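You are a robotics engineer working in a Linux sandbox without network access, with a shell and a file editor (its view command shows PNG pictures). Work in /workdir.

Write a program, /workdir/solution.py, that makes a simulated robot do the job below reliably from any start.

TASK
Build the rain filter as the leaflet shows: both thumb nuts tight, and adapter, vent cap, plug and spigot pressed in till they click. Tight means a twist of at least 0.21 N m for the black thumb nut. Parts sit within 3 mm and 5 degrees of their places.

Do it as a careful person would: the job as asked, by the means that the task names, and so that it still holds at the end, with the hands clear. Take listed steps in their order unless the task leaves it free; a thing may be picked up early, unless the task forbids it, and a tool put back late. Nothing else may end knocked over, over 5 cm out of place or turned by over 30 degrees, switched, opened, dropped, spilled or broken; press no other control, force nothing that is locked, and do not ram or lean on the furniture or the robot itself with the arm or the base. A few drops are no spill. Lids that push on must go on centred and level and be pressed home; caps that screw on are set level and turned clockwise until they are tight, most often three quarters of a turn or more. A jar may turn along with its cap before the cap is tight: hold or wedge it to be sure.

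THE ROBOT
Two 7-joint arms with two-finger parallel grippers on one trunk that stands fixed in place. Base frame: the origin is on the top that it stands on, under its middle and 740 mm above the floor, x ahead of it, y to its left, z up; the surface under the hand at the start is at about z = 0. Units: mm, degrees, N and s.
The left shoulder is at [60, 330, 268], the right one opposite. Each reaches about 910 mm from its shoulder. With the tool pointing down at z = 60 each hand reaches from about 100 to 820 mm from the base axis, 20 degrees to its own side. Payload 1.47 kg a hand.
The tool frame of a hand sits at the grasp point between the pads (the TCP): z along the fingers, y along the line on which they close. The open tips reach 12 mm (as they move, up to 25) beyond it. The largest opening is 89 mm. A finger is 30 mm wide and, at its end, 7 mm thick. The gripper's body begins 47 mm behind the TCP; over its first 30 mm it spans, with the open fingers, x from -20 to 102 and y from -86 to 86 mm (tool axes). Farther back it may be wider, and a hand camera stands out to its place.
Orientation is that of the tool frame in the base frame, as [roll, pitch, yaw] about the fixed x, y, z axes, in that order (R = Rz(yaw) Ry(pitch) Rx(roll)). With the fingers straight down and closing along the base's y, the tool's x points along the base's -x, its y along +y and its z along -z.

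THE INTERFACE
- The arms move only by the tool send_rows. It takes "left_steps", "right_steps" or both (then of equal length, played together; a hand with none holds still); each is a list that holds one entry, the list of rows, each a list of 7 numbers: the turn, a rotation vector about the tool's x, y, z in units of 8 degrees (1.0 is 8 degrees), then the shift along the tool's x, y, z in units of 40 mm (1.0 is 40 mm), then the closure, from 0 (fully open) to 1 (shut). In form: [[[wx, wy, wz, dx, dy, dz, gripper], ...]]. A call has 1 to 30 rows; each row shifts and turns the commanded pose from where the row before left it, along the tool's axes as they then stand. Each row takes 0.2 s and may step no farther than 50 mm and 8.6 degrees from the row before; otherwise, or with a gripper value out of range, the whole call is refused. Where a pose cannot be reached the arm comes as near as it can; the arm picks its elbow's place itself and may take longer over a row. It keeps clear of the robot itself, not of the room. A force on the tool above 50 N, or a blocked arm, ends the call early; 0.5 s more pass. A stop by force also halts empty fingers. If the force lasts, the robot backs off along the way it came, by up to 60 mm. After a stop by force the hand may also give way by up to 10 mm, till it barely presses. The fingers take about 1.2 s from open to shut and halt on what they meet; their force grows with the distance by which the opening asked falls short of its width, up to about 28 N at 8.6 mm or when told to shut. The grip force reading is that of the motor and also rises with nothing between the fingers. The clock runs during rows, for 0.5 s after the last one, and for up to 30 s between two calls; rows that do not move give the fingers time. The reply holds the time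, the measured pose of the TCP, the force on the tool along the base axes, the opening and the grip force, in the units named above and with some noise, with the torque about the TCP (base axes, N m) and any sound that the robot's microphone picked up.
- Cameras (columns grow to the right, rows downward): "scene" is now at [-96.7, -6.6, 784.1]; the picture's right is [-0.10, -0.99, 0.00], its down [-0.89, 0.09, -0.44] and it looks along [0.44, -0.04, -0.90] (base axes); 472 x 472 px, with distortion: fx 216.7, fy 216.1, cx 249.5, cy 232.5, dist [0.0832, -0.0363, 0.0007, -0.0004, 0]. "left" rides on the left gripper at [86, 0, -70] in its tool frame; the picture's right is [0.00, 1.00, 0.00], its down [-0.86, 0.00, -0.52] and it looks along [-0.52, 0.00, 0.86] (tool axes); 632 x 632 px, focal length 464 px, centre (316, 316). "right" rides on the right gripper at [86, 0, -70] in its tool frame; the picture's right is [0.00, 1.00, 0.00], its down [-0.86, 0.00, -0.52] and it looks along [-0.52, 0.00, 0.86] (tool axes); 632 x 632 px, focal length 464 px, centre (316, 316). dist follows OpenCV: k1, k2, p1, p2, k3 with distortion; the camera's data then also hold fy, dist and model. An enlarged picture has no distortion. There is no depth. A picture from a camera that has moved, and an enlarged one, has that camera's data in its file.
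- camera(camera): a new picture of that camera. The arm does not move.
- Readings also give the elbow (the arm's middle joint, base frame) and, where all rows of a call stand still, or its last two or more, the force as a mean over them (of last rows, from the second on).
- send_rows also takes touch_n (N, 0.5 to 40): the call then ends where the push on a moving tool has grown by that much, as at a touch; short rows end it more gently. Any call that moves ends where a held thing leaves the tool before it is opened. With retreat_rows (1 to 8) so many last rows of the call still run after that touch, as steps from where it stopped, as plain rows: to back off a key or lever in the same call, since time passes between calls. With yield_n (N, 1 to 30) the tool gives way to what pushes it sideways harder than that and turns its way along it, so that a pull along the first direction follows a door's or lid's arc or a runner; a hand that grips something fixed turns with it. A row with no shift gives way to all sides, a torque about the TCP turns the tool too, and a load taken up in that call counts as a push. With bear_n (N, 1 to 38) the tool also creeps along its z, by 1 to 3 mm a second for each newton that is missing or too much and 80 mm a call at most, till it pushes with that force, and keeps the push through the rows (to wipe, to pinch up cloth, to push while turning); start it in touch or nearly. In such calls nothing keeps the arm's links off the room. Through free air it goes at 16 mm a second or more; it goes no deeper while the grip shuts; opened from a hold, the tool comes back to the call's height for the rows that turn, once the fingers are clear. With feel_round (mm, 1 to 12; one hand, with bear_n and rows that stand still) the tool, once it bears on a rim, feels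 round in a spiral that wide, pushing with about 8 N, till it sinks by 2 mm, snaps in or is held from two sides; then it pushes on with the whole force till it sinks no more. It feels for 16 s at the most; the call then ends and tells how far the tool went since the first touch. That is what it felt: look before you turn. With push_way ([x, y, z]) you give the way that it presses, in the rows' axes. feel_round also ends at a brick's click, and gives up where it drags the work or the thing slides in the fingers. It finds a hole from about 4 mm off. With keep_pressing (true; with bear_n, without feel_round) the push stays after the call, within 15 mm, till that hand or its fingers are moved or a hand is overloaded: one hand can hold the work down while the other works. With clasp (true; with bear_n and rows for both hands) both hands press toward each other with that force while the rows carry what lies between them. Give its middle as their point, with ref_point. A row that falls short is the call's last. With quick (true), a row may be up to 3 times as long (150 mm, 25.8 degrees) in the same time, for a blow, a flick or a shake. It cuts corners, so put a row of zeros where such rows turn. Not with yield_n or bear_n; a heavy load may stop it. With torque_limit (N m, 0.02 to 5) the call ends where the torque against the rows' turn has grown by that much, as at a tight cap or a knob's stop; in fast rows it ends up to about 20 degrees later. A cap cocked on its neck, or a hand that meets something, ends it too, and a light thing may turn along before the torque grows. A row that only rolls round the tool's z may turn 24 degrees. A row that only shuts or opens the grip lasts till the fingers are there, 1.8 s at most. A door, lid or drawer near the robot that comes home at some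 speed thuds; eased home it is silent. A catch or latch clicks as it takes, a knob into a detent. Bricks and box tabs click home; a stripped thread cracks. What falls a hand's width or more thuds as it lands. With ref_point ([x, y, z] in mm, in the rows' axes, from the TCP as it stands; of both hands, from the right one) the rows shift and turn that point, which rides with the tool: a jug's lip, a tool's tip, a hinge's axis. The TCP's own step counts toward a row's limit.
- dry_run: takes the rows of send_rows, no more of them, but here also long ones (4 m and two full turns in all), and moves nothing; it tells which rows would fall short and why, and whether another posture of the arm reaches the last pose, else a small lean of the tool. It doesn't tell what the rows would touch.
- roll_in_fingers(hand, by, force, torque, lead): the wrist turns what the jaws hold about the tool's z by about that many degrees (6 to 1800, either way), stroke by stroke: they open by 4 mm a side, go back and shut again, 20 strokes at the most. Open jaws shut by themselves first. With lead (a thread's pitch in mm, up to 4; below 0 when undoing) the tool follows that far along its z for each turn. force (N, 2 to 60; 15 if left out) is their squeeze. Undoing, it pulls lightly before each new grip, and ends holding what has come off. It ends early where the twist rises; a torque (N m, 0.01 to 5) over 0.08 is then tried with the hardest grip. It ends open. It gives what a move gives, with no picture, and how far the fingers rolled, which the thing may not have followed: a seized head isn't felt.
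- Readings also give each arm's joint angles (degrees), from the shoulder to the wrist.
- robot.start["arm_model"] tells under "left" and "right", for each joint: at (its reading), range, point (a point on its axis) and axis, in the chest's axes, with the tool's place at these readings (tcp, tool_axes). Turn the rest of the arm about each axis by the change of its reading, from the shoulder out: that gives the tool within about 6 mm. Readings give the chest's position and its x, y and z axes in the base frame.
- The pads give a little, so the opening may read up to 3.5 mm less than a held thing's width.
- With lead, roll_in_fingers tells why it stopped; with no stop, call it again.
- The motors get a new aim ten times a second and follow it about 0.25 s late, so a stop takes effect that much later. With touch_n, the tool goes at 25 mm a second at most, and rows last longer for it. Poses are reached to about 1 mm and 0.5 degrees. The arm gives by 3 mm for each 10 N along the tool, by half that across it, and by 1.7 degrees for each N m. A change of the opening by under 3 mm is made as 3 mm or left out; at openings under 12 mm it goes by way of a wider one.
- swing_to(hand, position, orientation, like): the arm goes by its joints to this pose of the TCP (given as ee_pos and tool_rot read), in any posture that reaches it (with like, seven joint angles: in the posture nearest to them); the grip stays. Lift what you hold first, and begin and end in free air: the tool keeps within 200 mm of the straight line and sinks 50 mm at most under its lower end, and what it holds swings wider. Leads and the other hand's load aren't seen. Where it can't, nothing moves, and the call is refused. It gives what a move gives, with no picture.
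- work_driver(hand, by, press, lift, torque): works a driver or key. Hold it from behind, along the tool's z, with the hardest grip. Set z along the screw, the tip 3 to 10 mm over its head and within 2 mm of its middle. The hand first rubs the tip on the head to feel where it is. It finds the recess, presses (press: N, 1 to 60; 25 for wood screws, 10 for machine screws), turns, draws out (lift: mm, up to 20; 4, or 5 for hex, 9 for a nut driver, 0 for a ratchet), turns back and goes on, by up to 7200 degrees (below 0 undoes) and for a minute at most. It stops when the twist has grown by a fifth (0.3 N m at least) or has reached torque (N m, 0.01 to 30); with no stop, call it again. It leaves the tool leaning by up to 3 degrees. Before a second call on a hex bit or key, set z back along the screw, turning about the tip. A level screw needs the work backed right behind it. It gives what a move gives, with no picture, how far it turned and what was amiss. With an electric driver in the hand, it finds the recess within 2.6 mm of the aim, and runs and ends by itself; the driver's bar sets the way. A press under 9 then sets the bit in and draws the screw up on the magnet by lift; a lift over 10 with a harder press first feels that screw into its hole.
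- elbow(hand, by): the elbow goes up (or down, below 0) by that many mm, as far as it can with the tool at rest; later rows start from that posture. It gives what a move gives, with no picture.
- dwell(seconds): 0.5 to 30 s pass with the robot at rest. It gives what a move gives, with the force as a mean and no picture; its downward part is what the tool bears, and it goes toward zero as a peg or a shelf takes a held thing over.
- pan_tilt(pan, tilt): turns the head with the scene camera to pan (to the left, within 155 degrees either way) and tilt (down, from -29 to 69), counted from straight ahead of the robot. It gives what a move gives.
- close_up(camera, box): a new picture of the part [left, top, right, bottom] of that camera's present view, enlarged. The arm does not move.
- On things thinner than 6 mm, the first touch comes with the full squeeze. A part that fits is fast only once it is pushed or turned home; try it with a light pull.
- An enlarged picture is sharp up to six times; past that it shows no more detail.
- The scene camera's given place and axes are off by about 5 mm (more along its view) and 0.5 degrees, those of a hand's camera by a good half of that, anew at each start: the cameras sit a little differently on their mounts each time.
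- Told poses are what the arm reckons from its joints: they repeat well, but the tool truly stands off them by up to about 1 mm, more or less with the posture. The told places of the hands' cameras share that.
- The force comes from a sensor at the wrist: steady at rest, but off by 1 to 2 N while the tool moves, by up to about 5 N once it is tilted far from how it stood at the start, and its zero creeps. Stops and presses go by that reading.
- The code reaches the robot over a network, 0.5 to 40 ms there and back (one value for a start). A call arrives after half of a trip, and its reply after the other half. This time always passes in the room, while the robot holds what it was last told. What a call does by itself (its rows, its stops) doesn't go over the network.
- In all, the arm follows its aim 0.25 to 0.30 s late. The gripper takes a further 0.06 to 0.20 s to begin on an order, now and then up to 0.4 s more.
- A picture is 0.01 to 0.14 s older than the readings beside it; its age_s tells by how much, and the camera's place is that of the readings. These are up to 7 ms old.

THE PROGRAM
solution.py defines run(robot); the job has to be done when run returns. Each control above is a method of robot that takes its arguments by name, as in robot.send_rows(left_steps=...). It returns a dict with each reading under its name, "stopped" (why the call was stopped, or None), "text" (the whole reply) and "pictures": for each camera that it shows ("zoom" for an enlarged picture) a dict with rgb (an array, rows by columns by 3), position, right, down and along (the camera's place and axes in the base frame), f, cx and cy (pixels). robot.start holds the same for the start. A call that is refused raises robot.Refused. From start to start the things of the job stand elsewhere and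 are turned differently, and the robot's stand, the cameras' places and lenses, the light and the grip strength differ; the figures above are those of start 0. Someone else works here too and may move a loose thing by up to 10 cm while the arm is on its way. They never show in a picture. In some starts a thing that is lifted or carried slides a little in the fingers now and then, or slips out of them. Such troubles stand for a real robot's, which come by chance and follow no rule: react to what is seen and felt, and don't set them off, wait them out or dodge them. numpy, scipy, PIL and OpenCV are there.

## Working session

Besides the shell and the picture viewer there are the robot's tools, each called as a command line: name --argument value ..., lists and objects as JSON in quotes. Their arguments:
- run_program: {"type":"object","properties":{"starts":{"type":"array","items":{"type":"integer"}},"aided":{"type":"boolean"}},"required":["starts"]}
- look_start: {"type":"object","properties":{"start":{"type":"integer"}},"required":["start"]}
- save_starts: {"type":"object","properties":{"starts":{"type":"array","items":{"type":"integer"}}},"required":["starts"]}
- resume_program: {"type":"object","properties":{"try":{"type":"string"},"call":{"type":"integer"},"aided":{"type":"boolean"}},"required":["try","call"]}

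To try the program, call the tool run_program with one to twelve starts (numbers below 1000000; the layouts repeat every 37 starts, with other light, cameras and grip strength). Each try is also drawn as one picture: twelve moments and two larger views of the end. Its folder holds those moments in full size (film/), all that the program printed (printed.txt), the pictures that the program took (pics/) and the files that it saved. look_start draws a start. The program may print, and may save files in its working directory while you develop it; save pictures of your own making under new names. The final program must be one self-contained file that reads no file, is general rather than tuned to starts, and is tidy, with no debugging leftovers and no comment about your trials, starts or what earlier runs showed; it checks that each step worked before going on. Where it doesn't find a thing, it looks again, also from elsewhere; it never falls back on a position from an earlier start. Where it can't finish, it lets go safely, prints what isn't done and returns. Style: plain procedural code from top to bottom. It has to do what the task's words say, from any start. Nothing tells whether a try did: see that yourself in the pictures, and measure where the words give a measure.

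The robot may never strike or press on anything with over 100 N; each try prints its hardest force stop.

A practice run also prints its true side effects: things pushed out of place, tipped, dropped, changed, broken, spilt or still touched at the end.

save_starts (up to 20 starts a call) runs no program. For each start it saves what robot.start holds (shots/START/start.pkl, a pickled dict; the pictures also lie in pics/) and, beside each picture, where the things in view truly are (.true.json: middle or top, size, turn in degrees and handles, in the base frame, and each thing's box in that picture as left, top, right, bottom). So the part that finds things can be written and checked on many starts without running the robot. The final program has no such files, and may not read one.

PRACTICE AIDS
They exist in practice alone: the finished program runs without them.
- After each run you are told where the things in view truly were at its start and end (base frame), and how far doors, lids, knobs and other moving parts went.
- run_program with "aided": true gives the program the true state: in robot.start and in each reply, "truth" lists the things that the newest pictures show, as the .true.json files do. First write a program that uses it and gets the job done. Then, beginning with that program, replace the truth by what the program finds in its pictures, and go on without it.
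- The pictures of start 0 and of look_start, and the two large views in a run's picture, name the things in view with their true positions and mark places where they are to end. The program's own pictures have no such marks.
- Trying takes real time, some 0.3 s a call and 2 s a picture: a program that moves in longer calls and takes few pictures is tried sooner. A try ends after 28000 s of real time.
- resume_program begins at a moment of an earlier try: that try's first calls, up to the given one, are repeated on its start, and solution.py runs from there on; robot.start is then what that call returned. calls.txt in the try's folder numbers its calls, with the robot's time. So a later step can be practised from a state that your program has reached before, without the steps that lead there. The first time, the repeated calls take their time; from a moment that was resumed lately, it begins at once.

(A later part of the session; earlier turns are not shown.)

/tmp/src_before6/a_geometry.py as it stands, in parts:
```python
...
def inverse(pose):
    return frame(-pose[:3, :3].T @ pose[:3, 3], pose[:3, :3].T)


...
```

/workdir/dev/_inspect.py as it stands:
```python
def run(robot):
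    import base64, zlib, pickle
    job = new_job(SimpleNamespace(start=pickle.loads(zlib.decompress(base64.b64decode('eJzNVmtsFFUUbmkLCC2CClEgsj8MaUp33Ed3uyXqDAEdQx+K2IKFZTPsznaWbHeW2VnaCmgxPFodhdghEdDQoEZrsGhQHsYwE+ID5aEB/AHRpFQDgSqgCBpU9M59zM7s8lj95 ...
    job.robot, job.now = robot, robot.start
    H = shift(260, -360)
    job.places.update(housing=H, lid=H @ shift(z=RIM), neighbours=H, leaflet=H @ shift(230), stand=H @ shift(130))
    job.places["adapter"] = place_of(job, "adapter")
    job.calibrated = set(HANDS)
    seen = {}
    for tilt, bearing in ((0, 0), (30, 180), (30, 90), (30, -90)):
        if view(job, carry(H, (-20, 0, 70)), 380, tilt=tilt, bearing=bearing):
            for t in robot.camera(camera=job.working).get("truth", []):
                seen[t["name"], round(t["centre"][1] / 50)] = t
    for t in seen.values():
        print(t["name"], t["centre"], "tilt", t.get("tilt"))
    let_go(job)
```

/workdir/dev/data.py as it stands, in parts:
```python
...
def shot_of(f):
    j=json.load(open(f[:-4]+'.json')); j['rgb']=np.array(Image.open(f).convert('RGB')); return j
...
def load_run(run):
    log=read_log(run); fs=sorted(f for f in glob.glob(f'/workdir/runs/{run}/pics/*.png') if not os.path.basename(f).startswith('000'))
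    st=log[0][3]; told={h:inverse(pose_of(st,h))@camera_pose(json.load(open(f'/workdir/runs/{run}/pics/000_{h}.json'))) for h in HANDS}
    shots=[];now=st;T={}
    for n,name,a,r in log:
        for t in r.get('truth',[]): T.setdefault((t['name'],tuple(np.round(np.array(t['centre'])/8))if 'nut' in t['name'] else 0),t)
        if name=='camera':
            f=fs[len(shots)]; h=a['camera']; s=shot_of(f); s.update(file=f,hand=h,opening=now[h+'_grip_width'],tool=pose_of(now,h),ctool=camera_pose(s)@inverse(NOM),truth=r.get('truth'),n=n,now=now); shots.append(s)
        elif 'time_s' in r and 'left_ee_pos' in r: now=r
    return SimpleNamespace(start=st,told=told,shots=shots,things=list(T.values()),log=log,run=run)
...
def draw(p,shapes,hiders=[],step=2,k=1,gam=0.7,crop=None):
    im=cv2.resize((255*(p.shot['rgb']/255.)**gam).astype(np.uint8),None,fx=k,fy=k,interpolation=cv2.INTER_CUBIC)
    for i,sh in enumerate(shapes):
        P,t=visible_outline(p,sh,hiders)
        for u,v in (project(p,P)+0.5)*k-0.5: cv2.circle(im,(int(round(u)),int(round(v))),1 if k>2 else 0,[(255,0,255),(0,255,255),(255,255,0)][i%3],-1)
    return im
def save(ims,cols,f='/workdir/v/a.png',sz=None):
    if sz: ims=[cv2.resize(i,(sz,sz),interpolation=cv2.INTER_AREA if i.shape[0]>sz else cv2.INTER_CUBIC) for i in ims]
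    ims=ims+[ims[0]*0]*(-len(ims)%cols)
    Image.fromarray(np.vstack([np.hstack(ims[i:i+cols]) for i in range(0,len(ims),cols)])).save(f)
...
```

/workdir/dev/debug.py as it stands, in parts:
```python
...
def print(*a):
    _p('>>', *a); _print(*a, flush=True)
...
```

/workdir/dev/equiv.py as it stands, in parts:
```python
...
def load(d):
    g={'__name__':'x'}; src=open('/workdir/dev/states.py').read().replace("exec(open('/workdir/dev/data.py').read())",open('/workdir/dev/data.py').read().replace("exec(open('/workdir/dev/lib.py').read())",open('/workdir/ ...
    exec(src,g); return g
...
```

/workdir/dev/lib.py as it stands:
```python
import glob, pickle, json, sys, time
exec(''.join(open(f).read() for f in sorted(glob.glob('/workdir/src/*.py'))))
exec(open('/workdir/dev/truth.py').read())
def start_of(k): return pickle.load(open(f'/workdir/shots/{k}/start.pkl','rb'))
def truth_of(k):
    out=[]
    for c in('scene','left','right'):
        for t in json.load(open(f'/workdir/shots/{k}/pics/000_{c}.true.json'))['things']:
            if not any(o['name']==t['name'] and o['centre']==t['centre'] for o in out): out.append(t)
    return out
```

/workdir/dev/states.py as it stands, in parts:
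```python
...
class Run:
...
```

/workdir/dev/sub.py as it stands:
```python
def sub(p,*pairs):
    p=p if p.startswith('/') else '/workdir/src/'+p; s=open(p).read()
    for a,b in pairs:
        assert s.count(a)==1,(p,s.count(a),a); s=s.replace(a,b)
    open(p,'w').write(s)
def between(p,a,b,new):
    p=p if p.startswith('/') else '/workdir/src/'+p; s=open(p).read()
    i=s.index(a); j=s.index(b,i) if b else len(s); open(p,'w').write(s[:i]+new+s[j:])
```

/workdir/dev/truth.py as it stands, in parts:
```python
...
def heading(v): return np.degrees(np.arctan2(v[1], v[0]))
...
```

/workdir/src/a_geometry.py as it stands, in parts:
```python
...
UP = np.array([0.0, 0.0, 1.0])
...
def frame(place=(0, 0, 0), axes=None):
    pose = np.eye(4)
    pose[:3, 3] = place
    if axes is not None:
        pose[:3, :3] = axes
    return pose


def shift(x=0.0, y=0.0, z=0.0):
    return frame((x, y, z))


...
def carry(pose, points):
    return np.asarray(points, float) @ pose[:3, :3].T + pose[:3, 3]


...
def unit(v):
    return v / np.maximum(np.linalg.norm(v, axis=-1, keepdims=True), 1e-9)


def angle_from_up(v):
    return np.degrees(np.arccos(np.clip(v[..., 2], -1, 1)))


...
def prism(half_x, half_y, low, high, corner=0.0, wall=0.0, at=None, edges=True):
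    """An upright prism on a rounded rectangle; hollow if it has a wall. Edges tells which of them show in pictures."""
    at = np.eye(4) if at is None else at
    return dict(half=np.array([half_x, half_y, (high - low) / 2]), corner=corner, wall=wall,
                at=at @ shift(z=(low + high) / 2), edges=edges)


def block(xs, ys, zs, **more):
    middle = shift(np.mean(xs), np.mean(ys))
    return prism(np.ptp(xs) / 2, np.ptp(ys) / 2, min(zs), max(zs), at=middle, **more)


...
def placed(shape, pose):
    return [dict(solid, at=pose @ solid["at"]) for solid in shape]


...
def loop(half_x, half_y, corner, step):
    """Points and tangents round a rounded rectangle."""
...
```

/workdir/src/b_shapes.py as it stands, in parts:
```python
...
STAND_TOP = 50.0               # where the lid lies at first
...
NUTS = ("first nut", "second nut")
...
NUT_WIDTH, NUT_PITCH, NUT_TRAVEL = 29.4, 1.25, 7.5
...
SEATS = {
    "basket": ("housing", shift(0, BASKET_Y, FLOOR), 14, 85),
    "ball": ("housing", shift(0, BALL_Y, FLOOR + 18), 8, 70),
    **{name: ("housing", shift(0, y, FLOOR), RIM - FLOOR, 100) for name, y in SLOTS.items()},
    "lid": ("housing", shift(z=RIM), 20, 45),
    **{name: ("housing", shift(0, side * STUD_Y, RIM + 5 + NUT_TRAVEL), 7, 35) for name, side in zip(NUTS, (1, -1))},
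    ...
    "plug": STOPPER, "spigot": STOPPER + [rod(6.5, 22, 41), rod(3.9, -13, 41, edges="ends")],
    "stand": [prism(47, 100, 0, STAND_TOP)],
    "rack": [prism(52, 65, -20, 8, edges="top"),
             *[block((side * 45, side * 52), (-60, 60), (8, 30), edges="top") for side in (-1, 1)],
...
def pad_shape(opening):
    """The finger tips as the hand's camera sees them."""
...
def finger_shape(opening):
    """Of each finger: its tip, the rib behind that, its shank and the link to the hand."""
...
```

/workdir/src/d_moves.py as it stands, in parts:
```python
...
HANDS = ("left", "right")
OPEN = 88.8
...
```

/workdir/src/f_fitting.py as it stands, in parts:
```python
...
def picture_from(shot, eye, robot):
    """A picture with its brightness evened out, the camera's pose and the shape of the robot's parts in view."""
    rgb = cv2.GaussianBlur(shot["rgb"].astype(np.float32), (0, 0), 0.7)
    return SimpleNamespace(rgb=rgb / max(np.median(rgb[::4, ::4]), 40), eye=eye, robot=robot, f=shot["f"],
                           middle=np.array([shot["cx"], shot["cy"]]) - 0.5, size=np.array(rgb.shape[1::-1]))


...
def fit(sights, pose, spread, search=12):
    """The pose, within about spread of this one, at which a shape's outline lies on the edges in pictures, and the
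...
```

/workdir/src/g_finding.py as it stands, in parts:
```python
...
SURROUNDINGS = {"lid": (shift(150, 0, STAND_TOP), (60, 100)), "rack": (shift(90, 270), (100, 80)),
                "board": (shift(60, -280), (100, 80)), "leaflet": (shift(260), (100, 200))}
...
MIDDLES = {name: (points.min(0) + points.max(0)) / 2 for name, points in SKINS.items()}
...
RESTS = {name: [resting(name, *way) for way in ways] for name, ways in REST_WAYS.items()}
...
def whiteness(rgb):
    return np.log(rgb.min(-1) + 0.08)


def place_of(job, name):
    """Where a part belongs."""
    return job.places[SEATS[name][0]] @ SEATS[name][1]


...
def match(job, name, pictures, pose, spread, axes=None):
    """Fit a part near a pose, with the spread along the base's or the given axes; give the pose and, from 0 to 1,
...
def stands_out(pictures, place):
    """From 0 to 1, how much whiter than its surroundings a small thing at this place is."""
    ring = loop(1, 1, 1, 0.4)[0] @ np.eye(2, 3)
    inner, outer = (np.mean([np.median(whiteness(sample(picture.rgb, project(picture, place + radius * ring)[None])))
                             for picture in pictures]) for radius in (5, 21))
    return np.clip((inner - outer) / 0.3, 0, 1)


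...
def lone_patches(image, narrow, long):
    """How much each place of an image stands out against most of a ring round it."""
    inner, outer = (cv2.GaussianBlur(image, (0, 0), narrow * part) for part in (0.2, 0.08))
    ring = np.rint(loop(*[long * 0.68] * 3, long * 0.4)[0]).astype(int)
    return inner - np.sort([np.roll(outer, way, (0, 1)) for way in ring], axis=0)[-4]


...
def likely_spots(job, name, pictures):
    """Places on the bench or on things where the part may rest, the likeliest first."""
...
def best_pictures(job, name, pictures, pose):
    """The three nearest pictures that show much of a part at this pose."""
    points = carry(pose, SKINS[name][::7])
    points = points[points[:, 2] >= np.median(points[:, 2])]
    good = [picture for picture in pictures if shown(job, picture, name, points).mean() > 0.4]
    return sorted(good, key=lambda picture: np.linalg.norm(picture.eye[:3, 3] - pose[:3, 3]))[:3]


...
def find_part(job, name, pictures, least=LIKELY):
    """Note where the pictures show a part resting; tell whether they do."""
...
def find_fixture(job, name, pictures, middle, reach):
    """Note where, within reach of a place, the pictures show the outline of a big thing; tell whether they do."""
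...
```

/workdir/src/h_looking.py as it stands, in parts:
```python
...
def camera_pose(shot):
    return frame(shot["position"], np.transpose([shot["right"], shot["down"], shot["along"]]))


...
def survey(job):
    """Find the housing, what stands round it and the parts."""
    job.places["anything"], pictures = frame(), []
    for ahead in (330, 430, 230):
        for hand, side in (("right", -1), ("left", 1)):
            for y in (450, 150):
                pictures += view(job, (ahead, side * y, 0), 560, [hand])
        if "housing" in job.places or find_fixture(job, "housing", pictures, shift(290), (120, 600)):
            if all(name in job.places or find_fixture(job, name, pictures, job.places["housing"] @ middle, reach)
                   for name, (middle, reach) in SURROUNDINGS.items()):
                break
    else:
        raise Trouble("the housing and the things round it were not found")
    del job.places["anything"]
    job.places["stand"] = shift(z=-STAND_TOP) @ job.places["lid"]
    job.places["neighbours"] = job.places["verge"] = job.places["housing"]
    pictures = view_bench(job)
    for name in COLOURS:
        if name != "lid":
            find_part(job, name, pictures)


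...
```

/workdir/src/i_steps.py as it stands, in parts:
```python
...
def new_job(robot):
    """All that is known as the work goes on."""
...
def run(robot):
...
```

```bash
cd /workdir && cat dev/data.py; cat > dev/clean.py <<'EOF'
exec(open('/workdir/dev/data.py').read())
np.set_printoptions(precision=1,suppress=True,linewidth=170)
class Clean:
    """A try of the clean build, from its pictures alone."""
    def __init__(s, run):
        k = int(run.split('start')[1]); start = start_of(k)
        s.files = {int(os.path.basename(f).split('_')[0]): f for f in glob.glob(f'/workdir/runs/{run}/pics/*.png') if not os.path.basename(f).startswith('000_')}
        s.job = job = new_job(SimpleNamespace(start=start)); s.told = dict(job.mounts)
        for hand in HANDS:
            ns = sorted(n for n, f in s.files.items() if hand in f)[:3]
            sights = [(picture_from(shot_of(s.files[n]), job.mounts[hand], []), pad_shape(w), finger_shape(w)[1::4]) for n, w in zip(ns, (15, 50, OPEN))]
            rough = fit(sights, frame(), (3, 3, 4, 0.3, 0.3, 0.3), 36)[0]
            fits = [fit(sights, shift(*rough[:2, 3], along), (2, 2, 2, 0.3, 0.3, 0.3), 16) for along in range(-15, 16, 3)]
            pose, share = max(fits, key=lambda found: found[1]); job.mounts[hand] = inverse(pose) @ job.mounts[hand]
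        s.first = [sorted(n for n, f in s.files.items() if hand in f)[i] for hand in HANDS for i in (3, 4)]
    def pic(s, n, opening=OPEN):
        shot = shot_of(s.files[n]); hand = 'left' if 'left' in s.files[n] else 'right'
        at = camera_pose(shot) @ inverse(s.told[hand])
        p = picture_from(shot, at @ s.job.mounts[hand], placed(finger_shape(opening), at)); p.shot = shot; return p
    def survey(s):
        job = s.job; pics = [s.pic(n) for n in s.first]; job.places['anything'] = frame()
        assert find_fixture(job, 'housing', pics, shift(290), (120, 600))
        for name, (middle, reach) in SURROUNDINGS.items(): assert find_fixture(job, name, pics, job.places['housing'] @ middle, reach), name
        del job.places['anything']
        job.places['stand'] = shift(z=-STAND_TOP) @ job.places['lid']; job.places['neighbours'] = job.places['verge'] = job.places['housing']
        return job
    def seat_before(s, part):
        for name in list(SEATS)[:list(SEATS).index(part)]:
            s.job.places[name] = place_of(s.job, name) @ shift(z=-NUT_TRAVEL * (name in NUTS)); s.job.seated.append(name)
EOF
cat > /tmp/t.py <<'EOF'
exec(open('/workdir/dev/clean.py').read())
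C=Clean('043_start146'); job=C.survey()
for k,v in job.places.items(): print(k,v[:3,3],round(heading(v[:3,0]),2))
C.seat_before('vent cap')
pickle.dump((C.files,C.told,C.first,{k:v for k,v in vars(job).items() if k not in('robot',)}),open('/tmp/c146.pkl','wb'))
S=[block((-41,41),(-82,82),(0,6))]+[block((-47,47),(s*82,s*100),(0,50)) for s in(-1,1)]
save([draw(C.pic(n),[placed(S,job.places['stand'])],k=2) for n in(567,574,595,598)],2,sz=900)
EOF
OMP_NUM_THREADS=1 python3 /tmp/t.py
```

```text
exec(open('/workdir/dev/lib.py').read())
from PIL import Image
import os
def read_log(run):
    out=[]
    with open(f'/workdir/runs/{run}/log.pkl','rb') as f:
        while True:
            try: out.append(pickle.load(f))
            except EOFError: return out
def shot_of(f):
    j=json.load(open(f[:-4]+'.json')); j['rgb']=np.array(Image.open(f).convert('RGB')); return j
def pose_of(r,h): return frame(r[h+'_ee_pos'],Rotation.from_euler('xyz',r[h+'_tool_rot'],degrees=True).as_matrix())
NOM=frame((86,0,-70),turn(y=-31)[:3,:3]@turn(z=90)[:3,:3])
def load_run(run):
    log=read_log(run); fs=sorted(f for f in glob.glob(f'/workdir/runs/{run}/pics/*.png') if not os.path.basename(f).startswith('000'))
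    st=log[0][3]; told={h:inverse(pose_of(st,h))@camera_pose(json.load(open(f'/workdir/runs/{run}/pics/000_{h}.json'))) for h in HANDS}
    shots=[];now=st;T={}
    for n,name,a,r in log:
        for t in r.get('truth',[]): T.setdefault((t['name'],tuple(np.round(np.array(t['centre'])/8))if 'nut' in t['name'] else 0),t)
        if name=='camera':
            f=fs[len(shots)]; h=a['camera']; s=shot_of(f); s.update(file=f,hand=h,opening=now[h+'_grip_width'],tool=pose_of(now,h),ctool=camera_pose(s)@inverse(NOM),truth=r.get('truth'),n=n,now=now); shots.append(s)
        elif 'time_s' in r and 'left_ee_pos' in r: now=r
    return SimpleNamespace(start=st,told=told,shots=shots,things=list(T.values()),log=log,run=run)
def pic_of(s,mount):
    p=picture_from(s,s['tool'],mount,s['opening']); p.shot=s; return p
def draw(p,shapes,hiders=[],step=2,k=1,gam=0.7,crop=None):
    im=cv2.resize((255*(p.shot['rgb']/255.)**gam).astype(np.uint8),None,fx=k,fy=k,interpolation=cv2.INTER_CUBIC)
    for i,sh in enumerate(shapes):
        P,t=visible_outline(p,sh,hiders)
        for u,v in (project(p,P)+0.5)*k-0.5: cv2.circle(im,(int(round(u)),int(round(v))),1 if k>2 else 0,[(255,0,255),(0,255,255),(255,255,0)][i%3],-1)
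    return im
def save(ims,cols,f='/workdir/v/a.png',sz=None):
    if sz: ims=[cv2.resize(i,(sz,sz),interpolation=cv2.INTER_AREA if i.shape[0]>sz else cv2.INTER_CUBIC) for i in ims]
    ims=ims+[ims[0]*0]*(-len(ims)%cols)
    Image.fromarray(np.vstack([np.hstack(ims[i:i+cols]) for i in range(0,len(ims),cols)])).save(f)
SURVEYS=[f'014_start{k}' for k in(3,7,14,16,19,25,27,29,31,34,4,13)]
def fingers_of(p): return placed(finger_shape(p.opening),p.tool)
def pic_of(s,mount,arms=None):
    rob=[]
    if arms:
        for h in HANDS: rob+=[ball(r,frame(p)) for r,p,l in zip(arms[h]['ball_radius'],link_balls(arms[h],s['now'][h+'_joint angles'])[0],arms[h]['ball_link']) if l<4]
    p=picture_from(s,s['tool']@mount,placed(finger_shape(s['opening']),s['tool'])+rob); p.shot=s; p.tool=s['tool']; p.opening=s['opening']; return p
def err(n,a,b):
    c=np.array([0,0,MID.get(n,0)]); d=carry(a,c)-carry(b,c); t=np.degrees(np.arccos(np.clip(a[:3,2]@b[:3,2],-1,1)))
    y=heading((inverse(b)@a)[:3,0]); y=(y+90)%180-90 if n in('adapter',*SLOTS,'lid','housing','leaflet') else 0
    return f'd={np.round(d,1)} tilt={0 if n=="ball" else t:.0f} yaw={y:.1f}'
housing [ 262.3 -160.1   -0. ] -0.02
lid [ 392.2 -159.9   50. ] 0.03
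rack [366.5 101.1  -0. ] 0.63
board [ 307.4 -427.     0. ] 0.01
leaflet [ 510.4 -222.1   -0. ] 4.13
stand [ 392.2 -159.9    0. ] 0.03
neighbours [ 262.3 -160.1   -0. ] -0.02
verge [ 262.3 -160.1   -0. ] -0.02
```

View /workdir/v/a.png

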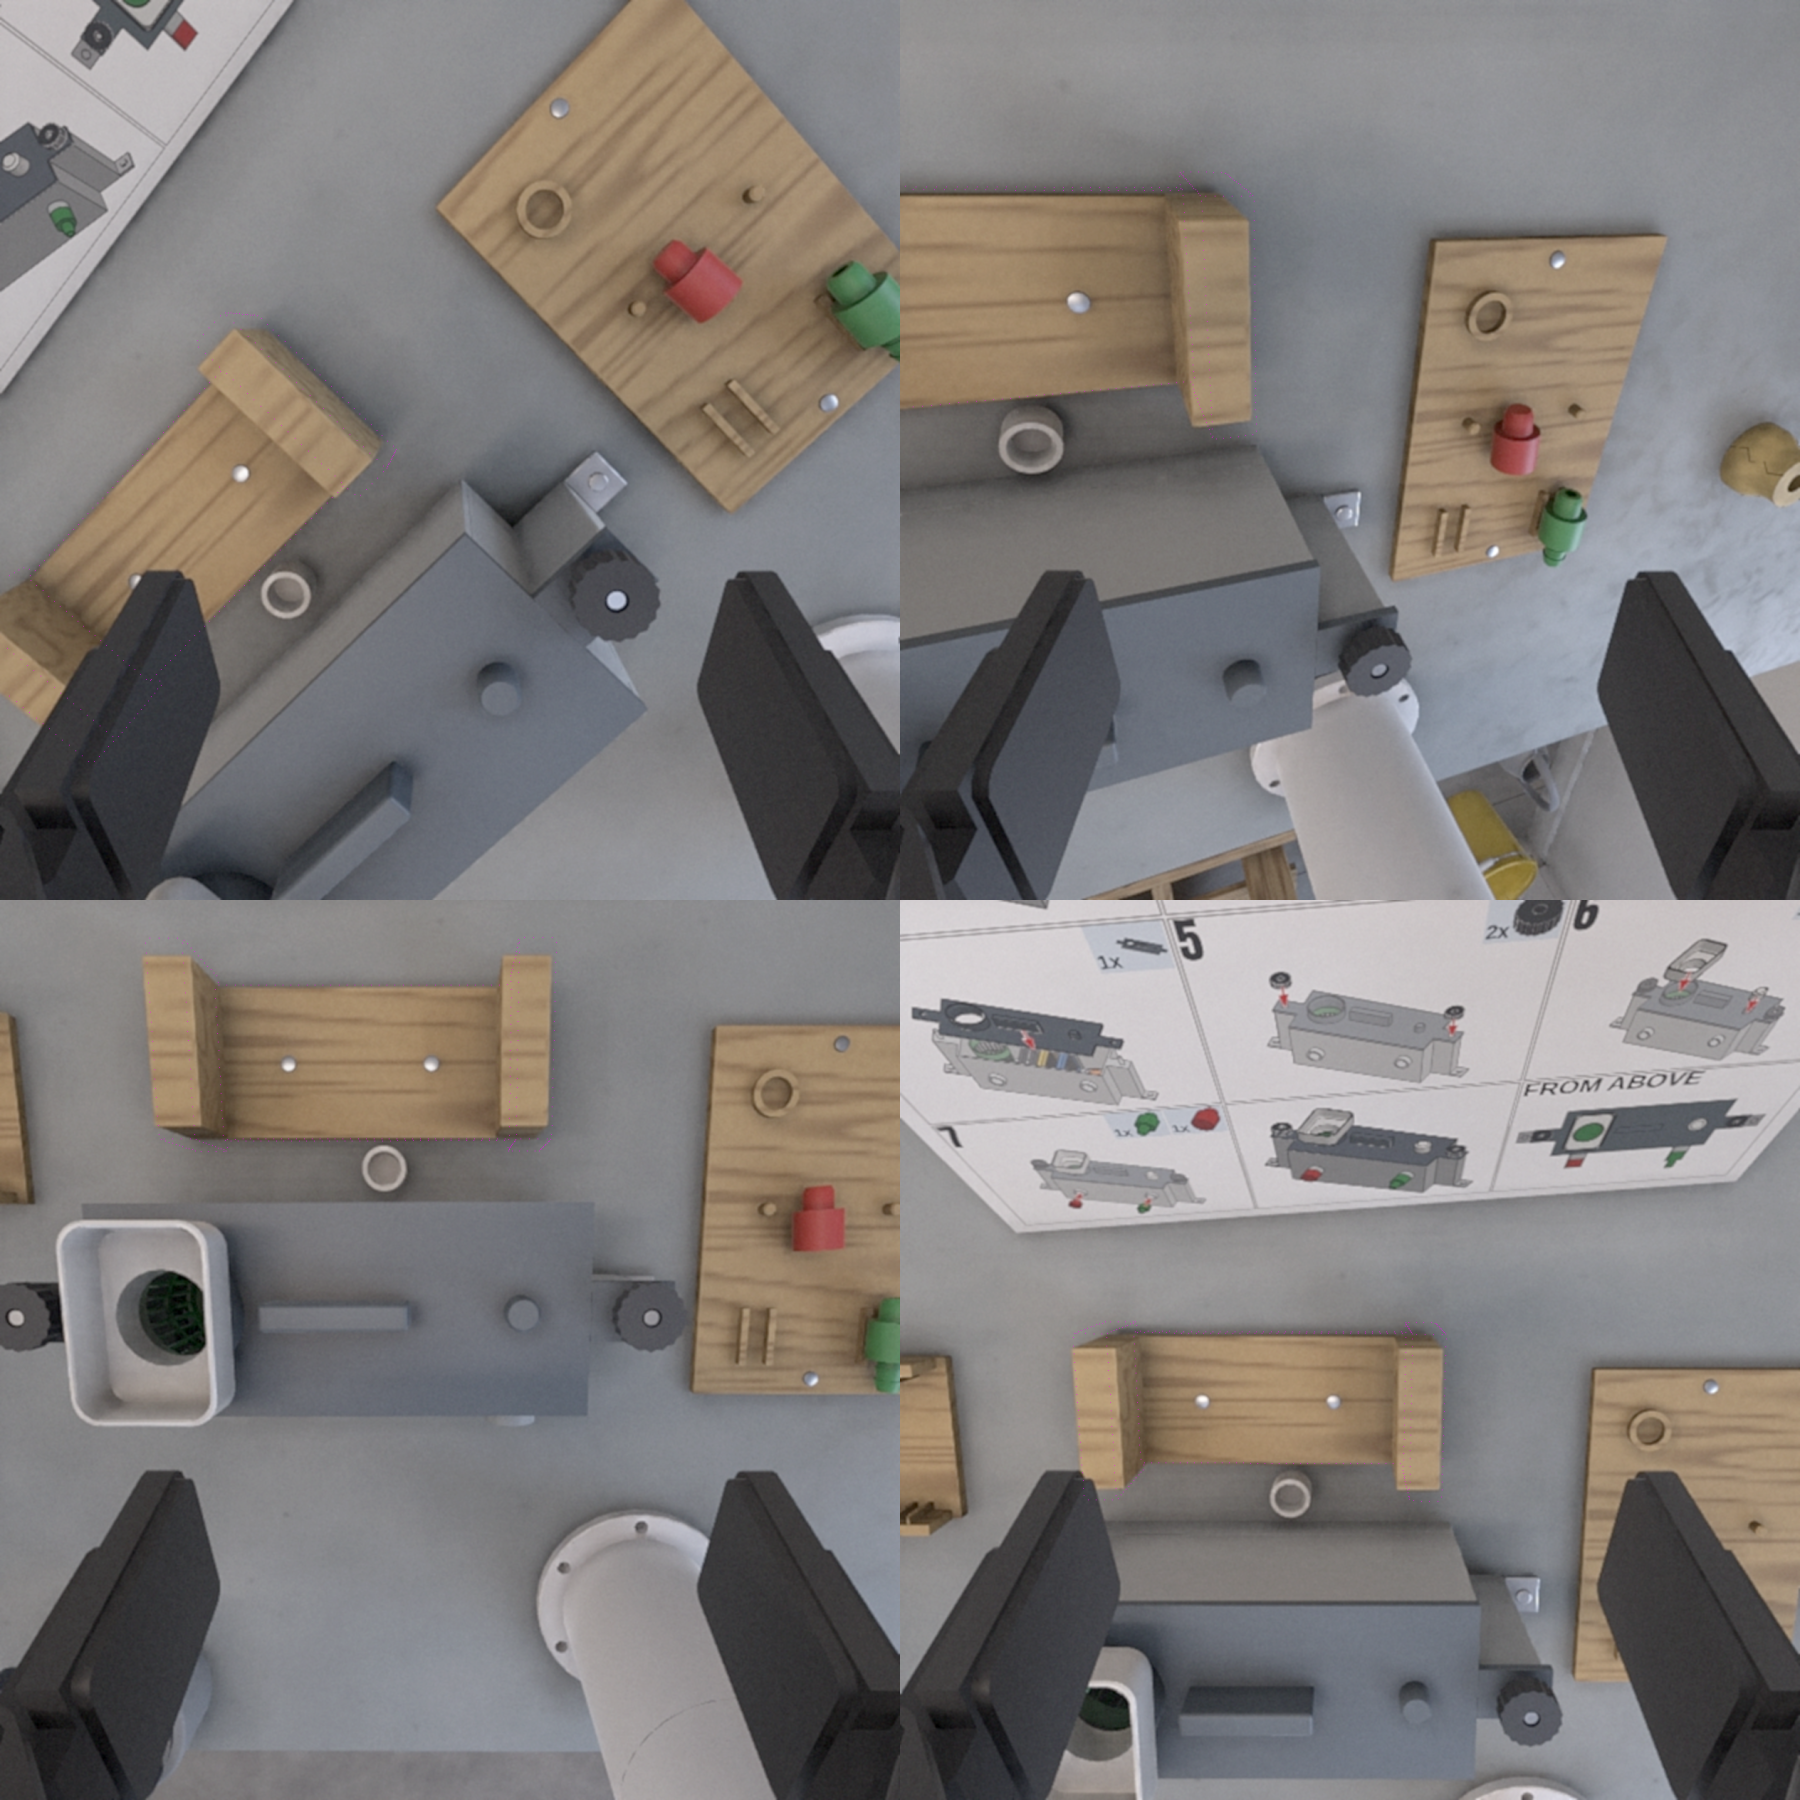

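```bash
cd /workdir && cat >> dev/clean.py <<'EOF'
def clean_job(run, part):
    f = f'/tmp/clean_{run}.pkl'
    if not os.path.exists(f):
        C = Clean(run); C.survey(); C.job.robot = None; pickle.dump(C, open(f, 'wb'))
    C = pickle.load(open(f, 'rb')); C.seat_before(part); return C
EOF
cat > /tmp/t.py <<'EOF'
exec(open('/workdir/dev/clean.py').read())
C=clean_job('043_start146','vent cap'); job=C.job
a,b=C.pic(595),C.pic(598); k=632/900
A=[(143,957),(190,957),(153,1127),(198,1127),(503,956),(551,956),(501,1127),(549,1127),(222,987),(497,987),(226,1137),(497,1137),(289,1064),(431,1064),(384,1168)]
B=[(1073,1348),(1118,1348),(1078,1488),(1123,1488),(1398,1348),(1442,1348),(1397,1489),(1440,1489),(1146,1337),(1394,1337),(1141,1463),(1394,1463),(1202,1402),(1333,1402),(1290,1497)]
for p,q in zip(A,B):
    M=0;v=0
    for pic,px in((a,(np.array(p)-(0,900))*k-0.5),(b,(np.array(q)-(900,900))*k-0.5)):
        d=unit(pic.eye[:3,:3]@np.r_[(px-pic.middle)/pic.f,1]); P=np.eye(3)-np.outer(d,d); M=M+P; v=v+P@pic.eye[:3,3]
    print(carry(inverse(job.places['stand']),np.linalg.solve(M,v)))
EOF
OMP_NUM_THREADS=1 python3 /tmp/t.py
```

```text
[ 38.9 101.6  48.8]
[38.9 78.  48.6]
[-40.8 103.8  48.3]
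[-40.9  79.6  48.3]
[ 39.4 -74.3  48.2]
[ 39.4 -97.9  48. ]
[-40.9 -74.7  47.8]
[-40.8 -99.   47.6]
[38.8 75.5  9.2]
[ 39.2 -74.3   7.9]
[-40.1  80.4   8.7]
[-40.  -75.3   7.3]
[-1.  41.8  9.2]
[ -0.9 -37.7   8.5]
[-58.2 -11.6  18. ]
```

```bash
cd /workdir && cat > /tmp/e1.py <<'EOF'
exec(open('/workdir/dev/sub.py').read())
sub('b_shapes.py', ('''    "stand": [prism(47, 100, 0, STAND_TOP)],
''', '''    "stand": [prism(41, 101, -20, 8), *[block((-41, 41), (side * 76, side * 101), (8, STAND_TOP)) for side in (-1, 1)]],
'''))
EOF
python3 /tmp/e1.py; awk 'length>120' src/*.py; cat > /tmp/t.py <<'EOF'
exec(open('/workdir/dev/clean.py').read())
C=clean_job('043_start146','vent cap'); job=C.job; name='vent cap'
job.last_seen[name]=np.array([320.,-300,150])
true=carry(job.places['stand'],(-58.2,-11.6,0))
_r=rate; L=[]
def rate(*a):
    r=_r(*a); L.append(r); return r
for ns in((567,570,574,577),(581,584,587,591,595,598,601,604,608)):
    pics=[C.pic(n) for n in ns]
    print('true',true,'spots',likely_spots(job,name,pics))
    pose=frame(true)@RESTS[name][3][0]; sh=best_pictures(job,name,pics,pose)
    print(len(sh),'match',match(job,name,sh,pose,(3,3,.2,.3,.3,6))[1],'stands',stands_out(sh,carry(pose,MIDDLES[name])+7*UP), 'rate',rate(job,name,pics,pose,0).score)
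    L.clear(); t=time.time(); job.places.pop(name,None); ok=find_part(job,name,pics,0.38); L.sort(key=lambda r:-r.worth)
    print(ok,f'{time.time()-t:.0f}s',*[f"{r.score:.2f}{carry(r.pose,[0,0,MID[name]]).round().astype(int).tolist()}t{angle_from_up(r.pose[:3,2]):.0f}" for r in L[:5]],flush=True)
EOF
OMP_NUM_THREADS=1 python3 /tmp/t.py
```

```text
true [ 334.  -171.5    0. ] spots [array([ 65.5, -62.9,  -0. ]), array([82.5, 94.8, -0. ]), array([ 228.5, -100.4,  100. ]), array([353.3, 183.9,  -0. ]), array([357.1, 165.7,   8. ]), array([288.4, 177.6,  -0. ])]
3 match 0.6042340958102028 stands 0.37792015 rate 0.22187066451053847
False 16s 0.06[92, 87, 9]t0 0.00[260, -240, 112]t0 0.00[309, -298, 10]t0 0.00[219, -110, 110]t0 0.02[92, 86, 12]t90
true [ 334.  -171.5    0. ] spots [array([259.7,   1.5,  -0. ]), array([29.2, 69.2, -0. ]), array([ 253.8, -647.8,   -0. ]), array([ 300.7, -165.5,  100. ]), array([ 332.7, -173.5,   -0. ]), array([ 261.2, -324.6,   -0. ])]
3 match 0.6454065561114779 stands 0.4163457 rate 0.3249053721034933
False 43s 0.40[263, 2, 13]t4 0.41[263, 2, 15]t9 0.41[264, 2, 14]t7 0.32[334, -172, 10]t180 0.32[263, 2, 15]t17
```

```bash
cd /workdir && for f in scores surv drops t70 exp_drop2 slips; do echo "=== $f"; cat dev/$f.py; done; cat dev/both.sh; grep -h "find vent cap" runs/*/debug.txt | grep -v "tilt 0/0\|tilt [0-9]/0\|NONE" | sort | uniq | head -60
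```

```text
=== scores
import re,glob,sys,numpy as np,collections
D=collections.defaultdict(list)
for f in [f for a in sys.argv[1:] for f in glob.glob(f'/workdir/runs/{a}/debug.txt')]:
    for l in open(f):
        m=re.search(r'find ([a-z ]+) n=(\d+) ([\d.]+) ([\d.]+)s at \[.*\] err \[(.*)\] tilt (\d+)/(\d+)',l)
        if m:
            e=np.linalg.norm(np.array(m[5].split(),float)); ok=e<4 and (abs(int(m[6])-int(m[7]))<8 or m[1]=='ball')
            D[m[1].replace('first ','').replace('second ',''),'far' if int(m[2])>2 else 'close',ok].append(float(m[3]))
        m=re.search(r'find ([a-z ]+) n=(9) .*NONE',l)
        if m: D[m[1],'none',False].append(0)
for k in sorted(D): print(k,len(D[k]),np.round(np.percentile(D[k],[0,10,50,100]),2))
=== surv

def picture_from(*a): return a
def run(robot):
    robot=Logged(robot); st=robot.start
    job=SimpleNamespace(robot=robot,now=st,arms={h:describe_arm(st,h) for h in HANDS},places={'anything':np.eye(4)},held={},working='right',closure={'left':0.,'right':0.})
    job.mounts={h:inverse(tool(job,h))@camera_pose(st['pictures'][h]) for h in HANDS}
    T={}
    def note():
        for t in robot.truth: T[t['name'],tuple(t['centre'])]=t
    note()
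    for h,ys in(('right',(-450,-150)),('left',(450,150))):
        for y in ys:
            print(h,y,view(job,(330,y,0),560,[h]) is not None); note()
        for o in(50,15): set_grip(job,h,o); look(job)
    P=true_places(T.values()); P.update(true_fixtures(P)); job.places=P
    for y,xs in((210,(230,40,-160)),(-50,(-160,40,230)),(-320,(230,40,-160))):
        for x in xs: print(x,y,view(job,carry(P['housing'],(x,y,0)),400) is not None,job.working,round(job.now['time_s']))
=== drops
exec(open('/workdir/dev/states.py').read())
import re
def drop_cases(pat='025_*'):
    for d in sorted(glob.glob('/workdir/runs/'+pat)):
        run=os.path.basename(d); R=Run(run)
        for l in open(d+'/debug.txt'):
            m=re.match(r'\[(\d+) \d+s\] DROP (.*) from \[(.*?)\] to (.*)',l)
            if m:
                n=int(m[1]); name=m[2]
                first=max(k for k,nm,a,r in R.log if k<n and nm=='send_rows' and len((a.get('left_steps') or a.get('right_steps'))[0])==10)
                cams=[k for k in R.files if first<k<=n]
                yield SimpleNamespace(run=run,R=R,n=n,name=name,start=np.array(m[3].split(),float),true=eval(m[4]),cams=cams)
def load(c):
    pics=[]
    for k in c.cams: job,p=c.R.at(k); pics.append(p)
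    return job,pics
=== t70
exec(open('/workdir/dev/states.py').read())
ims=[]
for run,lo,hi in (('037_start113',231,245),('037_start113',295,310)):
    R=Run(run); ns=[n for n in R.states if isinstance(n,int) and lo<=n<=hi]; print(ns)
    for n in ns[:4]: job,p=R.at(n); ims.append(p.shot['rgb'])
    print([t for t in R.truth[ns[0]] if 'lid' in t['name']])
save(ims,4,sz=400)
=== exp_drop2

# practice only: let each part fall once on its way, and see whether the program gets it to its seat
class _Spent(Exception): pass
_dropped, _began = set(), [0, 0]
_travel, _call, _mount = travel, call, mount
def travel(job, goal):
    if job.held and job.held.name not in _dropped and job.held.name in _DROP:
        name = job.held.name; _dropped.add(name)
        rng = np.random.default_rng(int(abs(job.now['time_s']) * 1000))
        stops = route(job, goal); job.way_back = None
        u = max(rng.uniform(-0.15, 1), 0) * (len(stops) - 1); k = int(u)
        for s in list(stops[1:k + 1]) + ([stops[k] + (u - k) * (stops[k + 1] - stops[k])] if u > 0.02 else []): swing(job, s)
        _p('DROP', name, 'from', (tool(job, job.working) @ job.held.pose)[:3, 3])
        set_grip(job, job.held.span + 10); send(job, [STILL] * 3); set_grip(job, job.held.span - 9)
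        _began[0] = job.robot.n
        raise Trouble('forced drop')
    _travel(job, goal)
def call(job, control, **a):
    if _began[0] and (job.robot.n - _began[0] > 260 or _time.process_time() - _began[1] > 900): raise _Spent()
    return _call(job, control, **a)
def mount(job, name):
    _began[:] = 0, _time.process_time()
    try:
        _mount(job, name); _p('RESULT', name, 'ok', job.robot.n - _began[0] if _began[0] else 0, round(_time.process_time() - _began[1]))
    except (Trouble, _Spent) as e:
        _p('RESULT', name, 'FAILED', repr(e), job.robot.n - _began[0], round(_time.process_time() - _began[1])); _began[0] = 0
        if job.held: set_grip(job, OPEN); job.held = None
        recover(job)
    _began[0] = 0
def screw(job, name): pass
_DROP = list(SEATS)
=== slips
import pickle,glob,sys,numpy as np,re
np.set_printoptions(precision=0,suppress=True)
for run in sorted(glob.glob('/workdir/runs/'+sys.argv[1])):
    try: f=open(run+'/log.pkl','rb')
    except OSError: continue
    out=[]
    while True:
        try: n,name,a,r=pickle.load(f)
        except EOFError: break
        if 'left the tool' in str(r.get('stopped')) or 'thud' in str(r.get('heard')): out.append((n,name,round(r['time_s']),r.get('heard')))
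    try: t=open(run+'/debug.txt').read()
    except OSError: t=open(run+'/printed.txt').read()
    sl=re.findall(r'([a-z ]+): it has (slid|left)',''.join(l for l in t.splitlines(True) if '!!' not in l))
    print(run[-12:],out,[(a.strip(),b) for a,b in sl])
#!/bin/bash
export OMP_NUM_THREADS=1; cd /workdir
timeout ${T:-560} python3 $1 0 2 "${@:2}" > v/o0.txt 2>&1 &
timeout ${T:-560} python3 $1 1 2 "${@:2}" > v/o1.txt 2>&1; wait; cat v/o0.txt v/o1.txt
[264 442s]   find vent cap n=1 0.82 0.1s at [346.4 -90.6   9.6]
[267 444s]   find vent cap n=2 0.87 0.3s at [346.4 -90.9   9.5]
[280 454s]   find vent cap n=2 0.81 0.6s at [250.6 -82.1  20.2] err [-1.4  1.9 -0.8] tilt 16/16
[280 461s]   find vent cap n=2 0.78 3.8s at [472.1 -95.    9.5]
[296 478s]   find vent cap n=1 0.86 0.1s at [ 449.1 -108.5    9.5]
[298 480s]   find vent cap n=2 0.84 0.3s at [ 448.9 -108.4    9.6]
[315 502s]   find vent cap n=2 0.45 8.4s at [283.    8.7  35.1]
[457 711s]   find vent cap n=1 0.95 0.1s at [238.8 -36.9  11.9] err [ 0.8  0.1 -0.1] tilt 90/90
[458 688s]   find vent cap n=1 0.91 0.1s at [ 206.3 -409.1   13.6] err [-0.7 -0.1 -0.4] tilt 24/24
[459 713s]   find vent cap n=2 0.94 0.4s at [238.9 -36.8  12. ] err [0.9 0.2 0. ] tilt 90/90
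[460 689s]   find vent cap n=2 0.95 0.3s at [ 206.3 -409.    13.6] err [-0.7 -0.  -0.4] tilt 24/24
[463 713s]   find vent cap n=1 0.95 0.1s at [ 207.  -407.8   13.3] err [ 0.   1.2 -0.7] tilt 24/24
[466 716s]   find vent cap n=2 0.96 0.2s at [ 206.9 -407.8   13.3] err [-0.1  1.2 -0.7] tilt 24/24
[469 697s]   find vent cap n=1 0.46 0.1s at [238.7 -33.9  11. ] err [ 0.7  3.1 -1. ] tilt 10/90
[471 698s]   find vent cap n=2 0.47 0.3s at [238.7 -36.1  13.1] err [0.7 0.9 1.1] tilt 23/90
[475 702s]   find vent cap n=1 0.40 6.9s at [236.8 -35.2  13.1] err [-1.2  1.8  1.1] tilt 23/90
[477 710s]   find vent cap n=2 0.38 10.4s at [236.7 -34.9  13.1] err [-1.3  2.1  1.1] tilt 23/90
[488 763s]   find vent cap n=1 0.77 0.0s at [ 314.  -295.    13.2] err [0.  0.  0.2] tilt 20/21
[489 728s]   find vent cap n=1 0.72 0.1s at [ 207.2 -409.3   13.8] err [ 0.2 -0.3 -0.2] tilt 24/24
[489 734s]   find vent cap n=1 0.31 3.5s at [236.  -37.   13.7] err [-1.  -0.   1.7] tilt 143/90
[490 765s]   find vent cap n=2 0.77 0.1s at [ 314.1 -295.    13.2] err [0.1 0.  0.2] tilt 20/21
[493 785s]   find vent cap n=2 0.72 5.7s at [ 206.  -105.9   11.9] err [-0.   2.1 -0.1] tilt 90/90
[494 734s]   find vent cap n=1 0.76 0.0s at [ 207.5 -409.4   13.8] err [ 0.5 -0.4 -0.2] tilt 24/24
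[496 775s]   find vent cap n=2 0.70 2.1s at [237.4 -33.7  11.9] err [ 0.4  3.3 -0.1] tilt 90/90
[497 737s]   find vent cap n=2 0.69 0.1s at [ 207.5 -409.6   13.7] err [ 0.5 -0.6 -0.3] tilt 24/24
[497 820s]   find vent cap n=1 0.86 0.1s at [ 205.8 -106.7   11.9] err [-0.2  1.3 -0.1] tilt 90/90
[499 821s]   find vent cap n=2 0.86 0.3s at [ 205.7 -106.7   11.9] err [-0.3  1.3 -0.1] tilt 90/90
[500 805s]   find vent cap n=1 0.82 0.1s at [237.9 -33.5  11.9] err [ 0.9  3.5 -0.1] tilt 90/90
[502 807s]   find vent cap n=2 0.80 0.3s at [238.1 -33.7  11.9] err [ 1.1  3.3 -0.1] tilt 90/90
[507 779s]   find vent cap n=1 0.68 2.8s at [238.6 -36.4  11.9] err [ 0.6  0.6 -0.1] tilt 90/90
[510 788s]   find vent cap n=1 0.82 0.1s at [238.9 -36.6  11.9] err [ 0.9  0.4 -0.1] tilt 90/90
[512 790s]   find vent cap n=2 0.79 0.1s at [239.  -36.4  12. ] err [1.  0.6 0. ] tilt 90/90
[526 778s]   find vent cap n=1 0.84 0.1s at [246.4 -31.1  13.1] err [0.4 0.9 0.1] tilt 21/21
[526 845s]   find vent cap n=1 0.93 0.1s at [439.4 -21.8  11.9] err [ 2.4 -0.8 -0.1] tilt 90/90
[526 876s]   find vent cap n=1 0.64 2.6s at [ 198.4 -116.3   11.9] err [-0.6  1.7 -0.1] tilt 90/90
[528 779s]   find vent cap n=2 0.84 0.1s at [246.6 -31.2  13.1] err [0.6 0.8 0.1] tilt 21/21
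[528 846s]   find vent cap n=2 0.81 0.2s at [439.4 -21.6  11.8] err [ 2.4 -0.6 -0.2] tilt 90/90
[530 895s]   find vent cap n=1 0.90 0.1s at [ 198.4 -116.2   11.9] err [-0.6  1.8 -0.1] tilt 90/90
[531 816s]   find vent cap n=2 0.48 3.9s at [ 428.6 -124.5   63. ] err [383.6  47.5  53. ] tilt 95/0
[533 897s]   find vent cap n=2 0.87 0.4s at [ 198.4 -116.2   11.9] err [-0.6  1.8 -0.1] tilt 90/90
[538 814s]   find vent cap n=13 0.39 16.7s at [705.3 300.9  11.8] err [367.3 759.9   1.8] tilt 86/0
[549 854s]   find vent cap n=3 0.37 3.1s at [ 183.9 -289.7   11.8] err [ 138.9 -117.7    1.8] tilt 90/0
[554 847s]   find vent cap n=1 0.87 0.1s at [ 313.9 -295.3   13.7] err [-0.1 -0.3  0.7] tilt 22/21
[558 850s]   find vent cap n=2 0.93 0.3s at [ 314.  -295.5   13.7] err [ 0.  -0.5  0.7] tilt 22/21
[560 888s]   find vent cap n=2 0.35 7.0s at [ 255.9 -220.8   13.6] err [210.9 -48.8   3.6] tilt 78/0
[596 956s]   find vent cap n=2 0.52 3.4s at [446.   28.3  60.9] err [401.  200.3  50.9] tilt 95/0
[60 80s]   find vent cap n=9 0.44 12.6s at [238.9 -36.    9.2] err [ 0.9  1.  -2.8] tilt 11/90
[61 81s]   find vent cap n=9 0.65 0.6s at [ 26.  143.3   9.3] err [-2.  -0.7 -0.7] tilt 11/0
[615 1000s]   find vent cap n=1 0.46 1.1s at [331.5 274.2  15.1] err [286.5 446.2   5.1] tilt 27/0
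[62 80s]   find vent cap n=9 0.76 1.4s at [246.1 -30.7  13.1] err [0.1 1.3 0.1] tilt 21/21
[62 82s]   find vent cap n=9 0.70 11.4s at [238.8 -37.   11.9] err [ 0.8  0.  -0.1] tilt 90/90
[62 83s]   find vent cap n=9 0.80 0.6s at [ 27.4 143.9   9.5] err [-0.6 -0.1 -0.5] tilt 10/0
[62 84s]   find vent cap n=9 0.73 1.2s at [244.2 -32.9  11.2] err [-1.8 -0.9 -1.8] tilt 20/21
[625 1015s]   find vent cap n=1 0.29 4.6s at [ 29.3 170.1  11.8] err [-15.7 342.1   1.8] tilt 90/0
[63 84s]   find vent cap n=9 0.51 1.0s at [237.5 -34.8  11. ] err [-0.5  2.2 -1. ] tilt 10/90
[63 88s]   find vent cap n=9 0.69 1.4s at [463.2 141.7   9.5]
[640 1081s]   find vent cap n=1 0.40 4.3s at [450.2 107.2  12.2] err [405.2 279.2   2.2] tilt 170/0
[65 92s]   find vent cap n=9 0.23 15.9s at [264.6 100.7  16.7] err [219.6 272.7   6.7] tilt 38/0
[65 92s]   find vent cap n=9 0.80 0.9s at [ 314.4 -294.7   13.2] err [0.4 0.3 0.2] tilt 20/21
[66 90s]   find vent cap n=9 0.36 11.0s at [ -18.6 -318.8   11.9] err [ -63.6 -146.8    1.9] tilt 90/0
```

```bash
cd /workdir && cat > dev/t80.py <<'EOF'
exec(open('/workdir/dev/states.py').read()); exec(open('/workdir/dev/clean.py').read())
name='vent cap'; _blob=blob_image
def variants(picture,name,size):
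    rgb, scale = picture.rgb[::2, ::2], picture.f / picture.eye[2, 3] / 2
    w=whiteness(rgb); f=lambda im: lone_patches(ndimage.grey_opening(im, int(11 * scale) + 1), 24 * scale, 24 * scale)
    if V==0: return f(w)
    if V==1: return f(ndimage.grey_closing(w,int(17*scale)+1))
    if V==2: return np.maximum(f(w),f(ndimage.grey_closing(w,int(17*scale)+1)))
    ring=np.rint(loop(*[10.8*scale]*3,4*scale)[0]).astype(int)
    m=ndimage.maximum_filter(w,3)
    rim=np.sort([np.roll(m,way,(0,1)) for way in ring],axis=0)[len(ring)//4]
    if V==3: return np.maximum(f(w),lone_patches(w,24*scale,24*scale)-cv2.GaussianBlur(w,(0,0),24*scale*0.2)+rim)
    if V==4: return lone_patches(w,24*scale,24*scale)-cv2.GaussianBlur(w,(0,0),24*scale*0.2)+rim
blob_image=variants
def ranks(tag,job,pics,true):
    global V
    out=[]
    for V in range(5):
        s=likely_spots(job,name,pics); out.append(next((i for i,p in enumerate(s) if np.linalg.norm((p-true)[:2])<10),9))
    print(tag,len(pics),out,flush=True)
cases=sorted(os.path.basename(d) for p in('028','031','034') for d in glob.glob(f'/workdir/runs/{p}_*'))
for run in cases[int(sys.argv[1])::int(sys.argv[2])]:
    R=Run(run); first=[k[0] for k in R.states if not isinstance(k,int) and k[1]=='basket'][0]
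    ns=[n for n in R.states if isinstance(n,int) and n<=first and 'stand' in R.states[n].places]
    T=[t for n in ns for t in R.truth[n] if t['name']==name]
    if not T: continue
    pics=[R.at(n)[1] for n in ns]; job=R.states[(first,'basket')]; job.places.pop(name,None)
    ranks(run,job,pics,np.array(T[-1]['centre']))
if sys.argv[1]=='0':
    C=clean_job('043_start146','vent cap'); true=carry(C.job.places['stand'],(-58.2,-11.6,0))
    for ns in((567,570,574,577),(581,584,587,591,595,598,601,604,608),(652,655,658,661,664,667,670,673,676)): ranks('146',C.job,[C.pic(n) for n in ns],true)
EOF
dev/both.sh dev/t80.py
```

```text
028_start50 9 [0, 0, 0, 0, 0]
028_start52 9 [0, 0, 0, 0, 0]
028_start55 9 [0, 0, 0, 0, 0]
028_start60 9 [0, 0, 0, 0, 0]
028_start65 9 [0, 0, 0, 0, 0]
028_start67 9 [0, 0, 0, 1, 1]
031_start101 9 [0, 2, 0, 0, 2]
031_start108 9 [0, 0, 0, 0, 0]
031_start74 9 [1, 1, 1, 1, 0]
031_start77 9 [0, 0, 0, 0, 0]
031_start90 9 [0, 0, 0, 0, 0]
031_start95 9 [0, 0, 0, 0, 0]
034_start113 9 [0, 0, 0, 0, 0]
034_start115 9 [0, 0, 0, 0, 1]
034_start117 9 [0, 0, 0, 0, 0]
034_start119 9 [0, 0, 0, 0, 0]
034_start121 9 [0, 0, 0, 0, 0]
034_start123 9 [0, 0, 0, 0, 0]
146 4 [9, 0, 0, 0, 0]
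146 9 [4, 0, 0, 0, 0]
146 9 [9, 1, 0, 3, 2]
028_start51 9 [0, 0, 0, 0, 0]
028_start54 9 [0, 0, 0, 0, 1]
028_start59 9 [0, 0, 0, 0, 0]
028_start61 9 [0, 0, 0, 0, 0]
028_start66 9 [0, 1, 1, 3, 3]
028_start68 9 [0, 1, 0, 0, 0]
031_start107 9 [0, 1, 0, 0, 0]
031_start110 9 [0, 0, 0, 0, 0]
031_start75 9 [0, 0, 0, 0, 0]
031_start82 9 [0, 0, 0, 0, 0]
031_start93 9 [0, 0, 0, 0, 0]
031_start99 9 [0, 4, 0, 1, 1]
034_start114 9 [0, 0, 0, 0, 2]
034_start116 9 [0, 1, 0, 0, 0]
034_start118 9 [0, 0, 0, 0, 0]
034_start120 9 [0, 0, 0, 0, 1]
034_start122 9 [0, 0, 0, 0, 0]
034_start124 9 [0, 0, 0, 0, 0]
```

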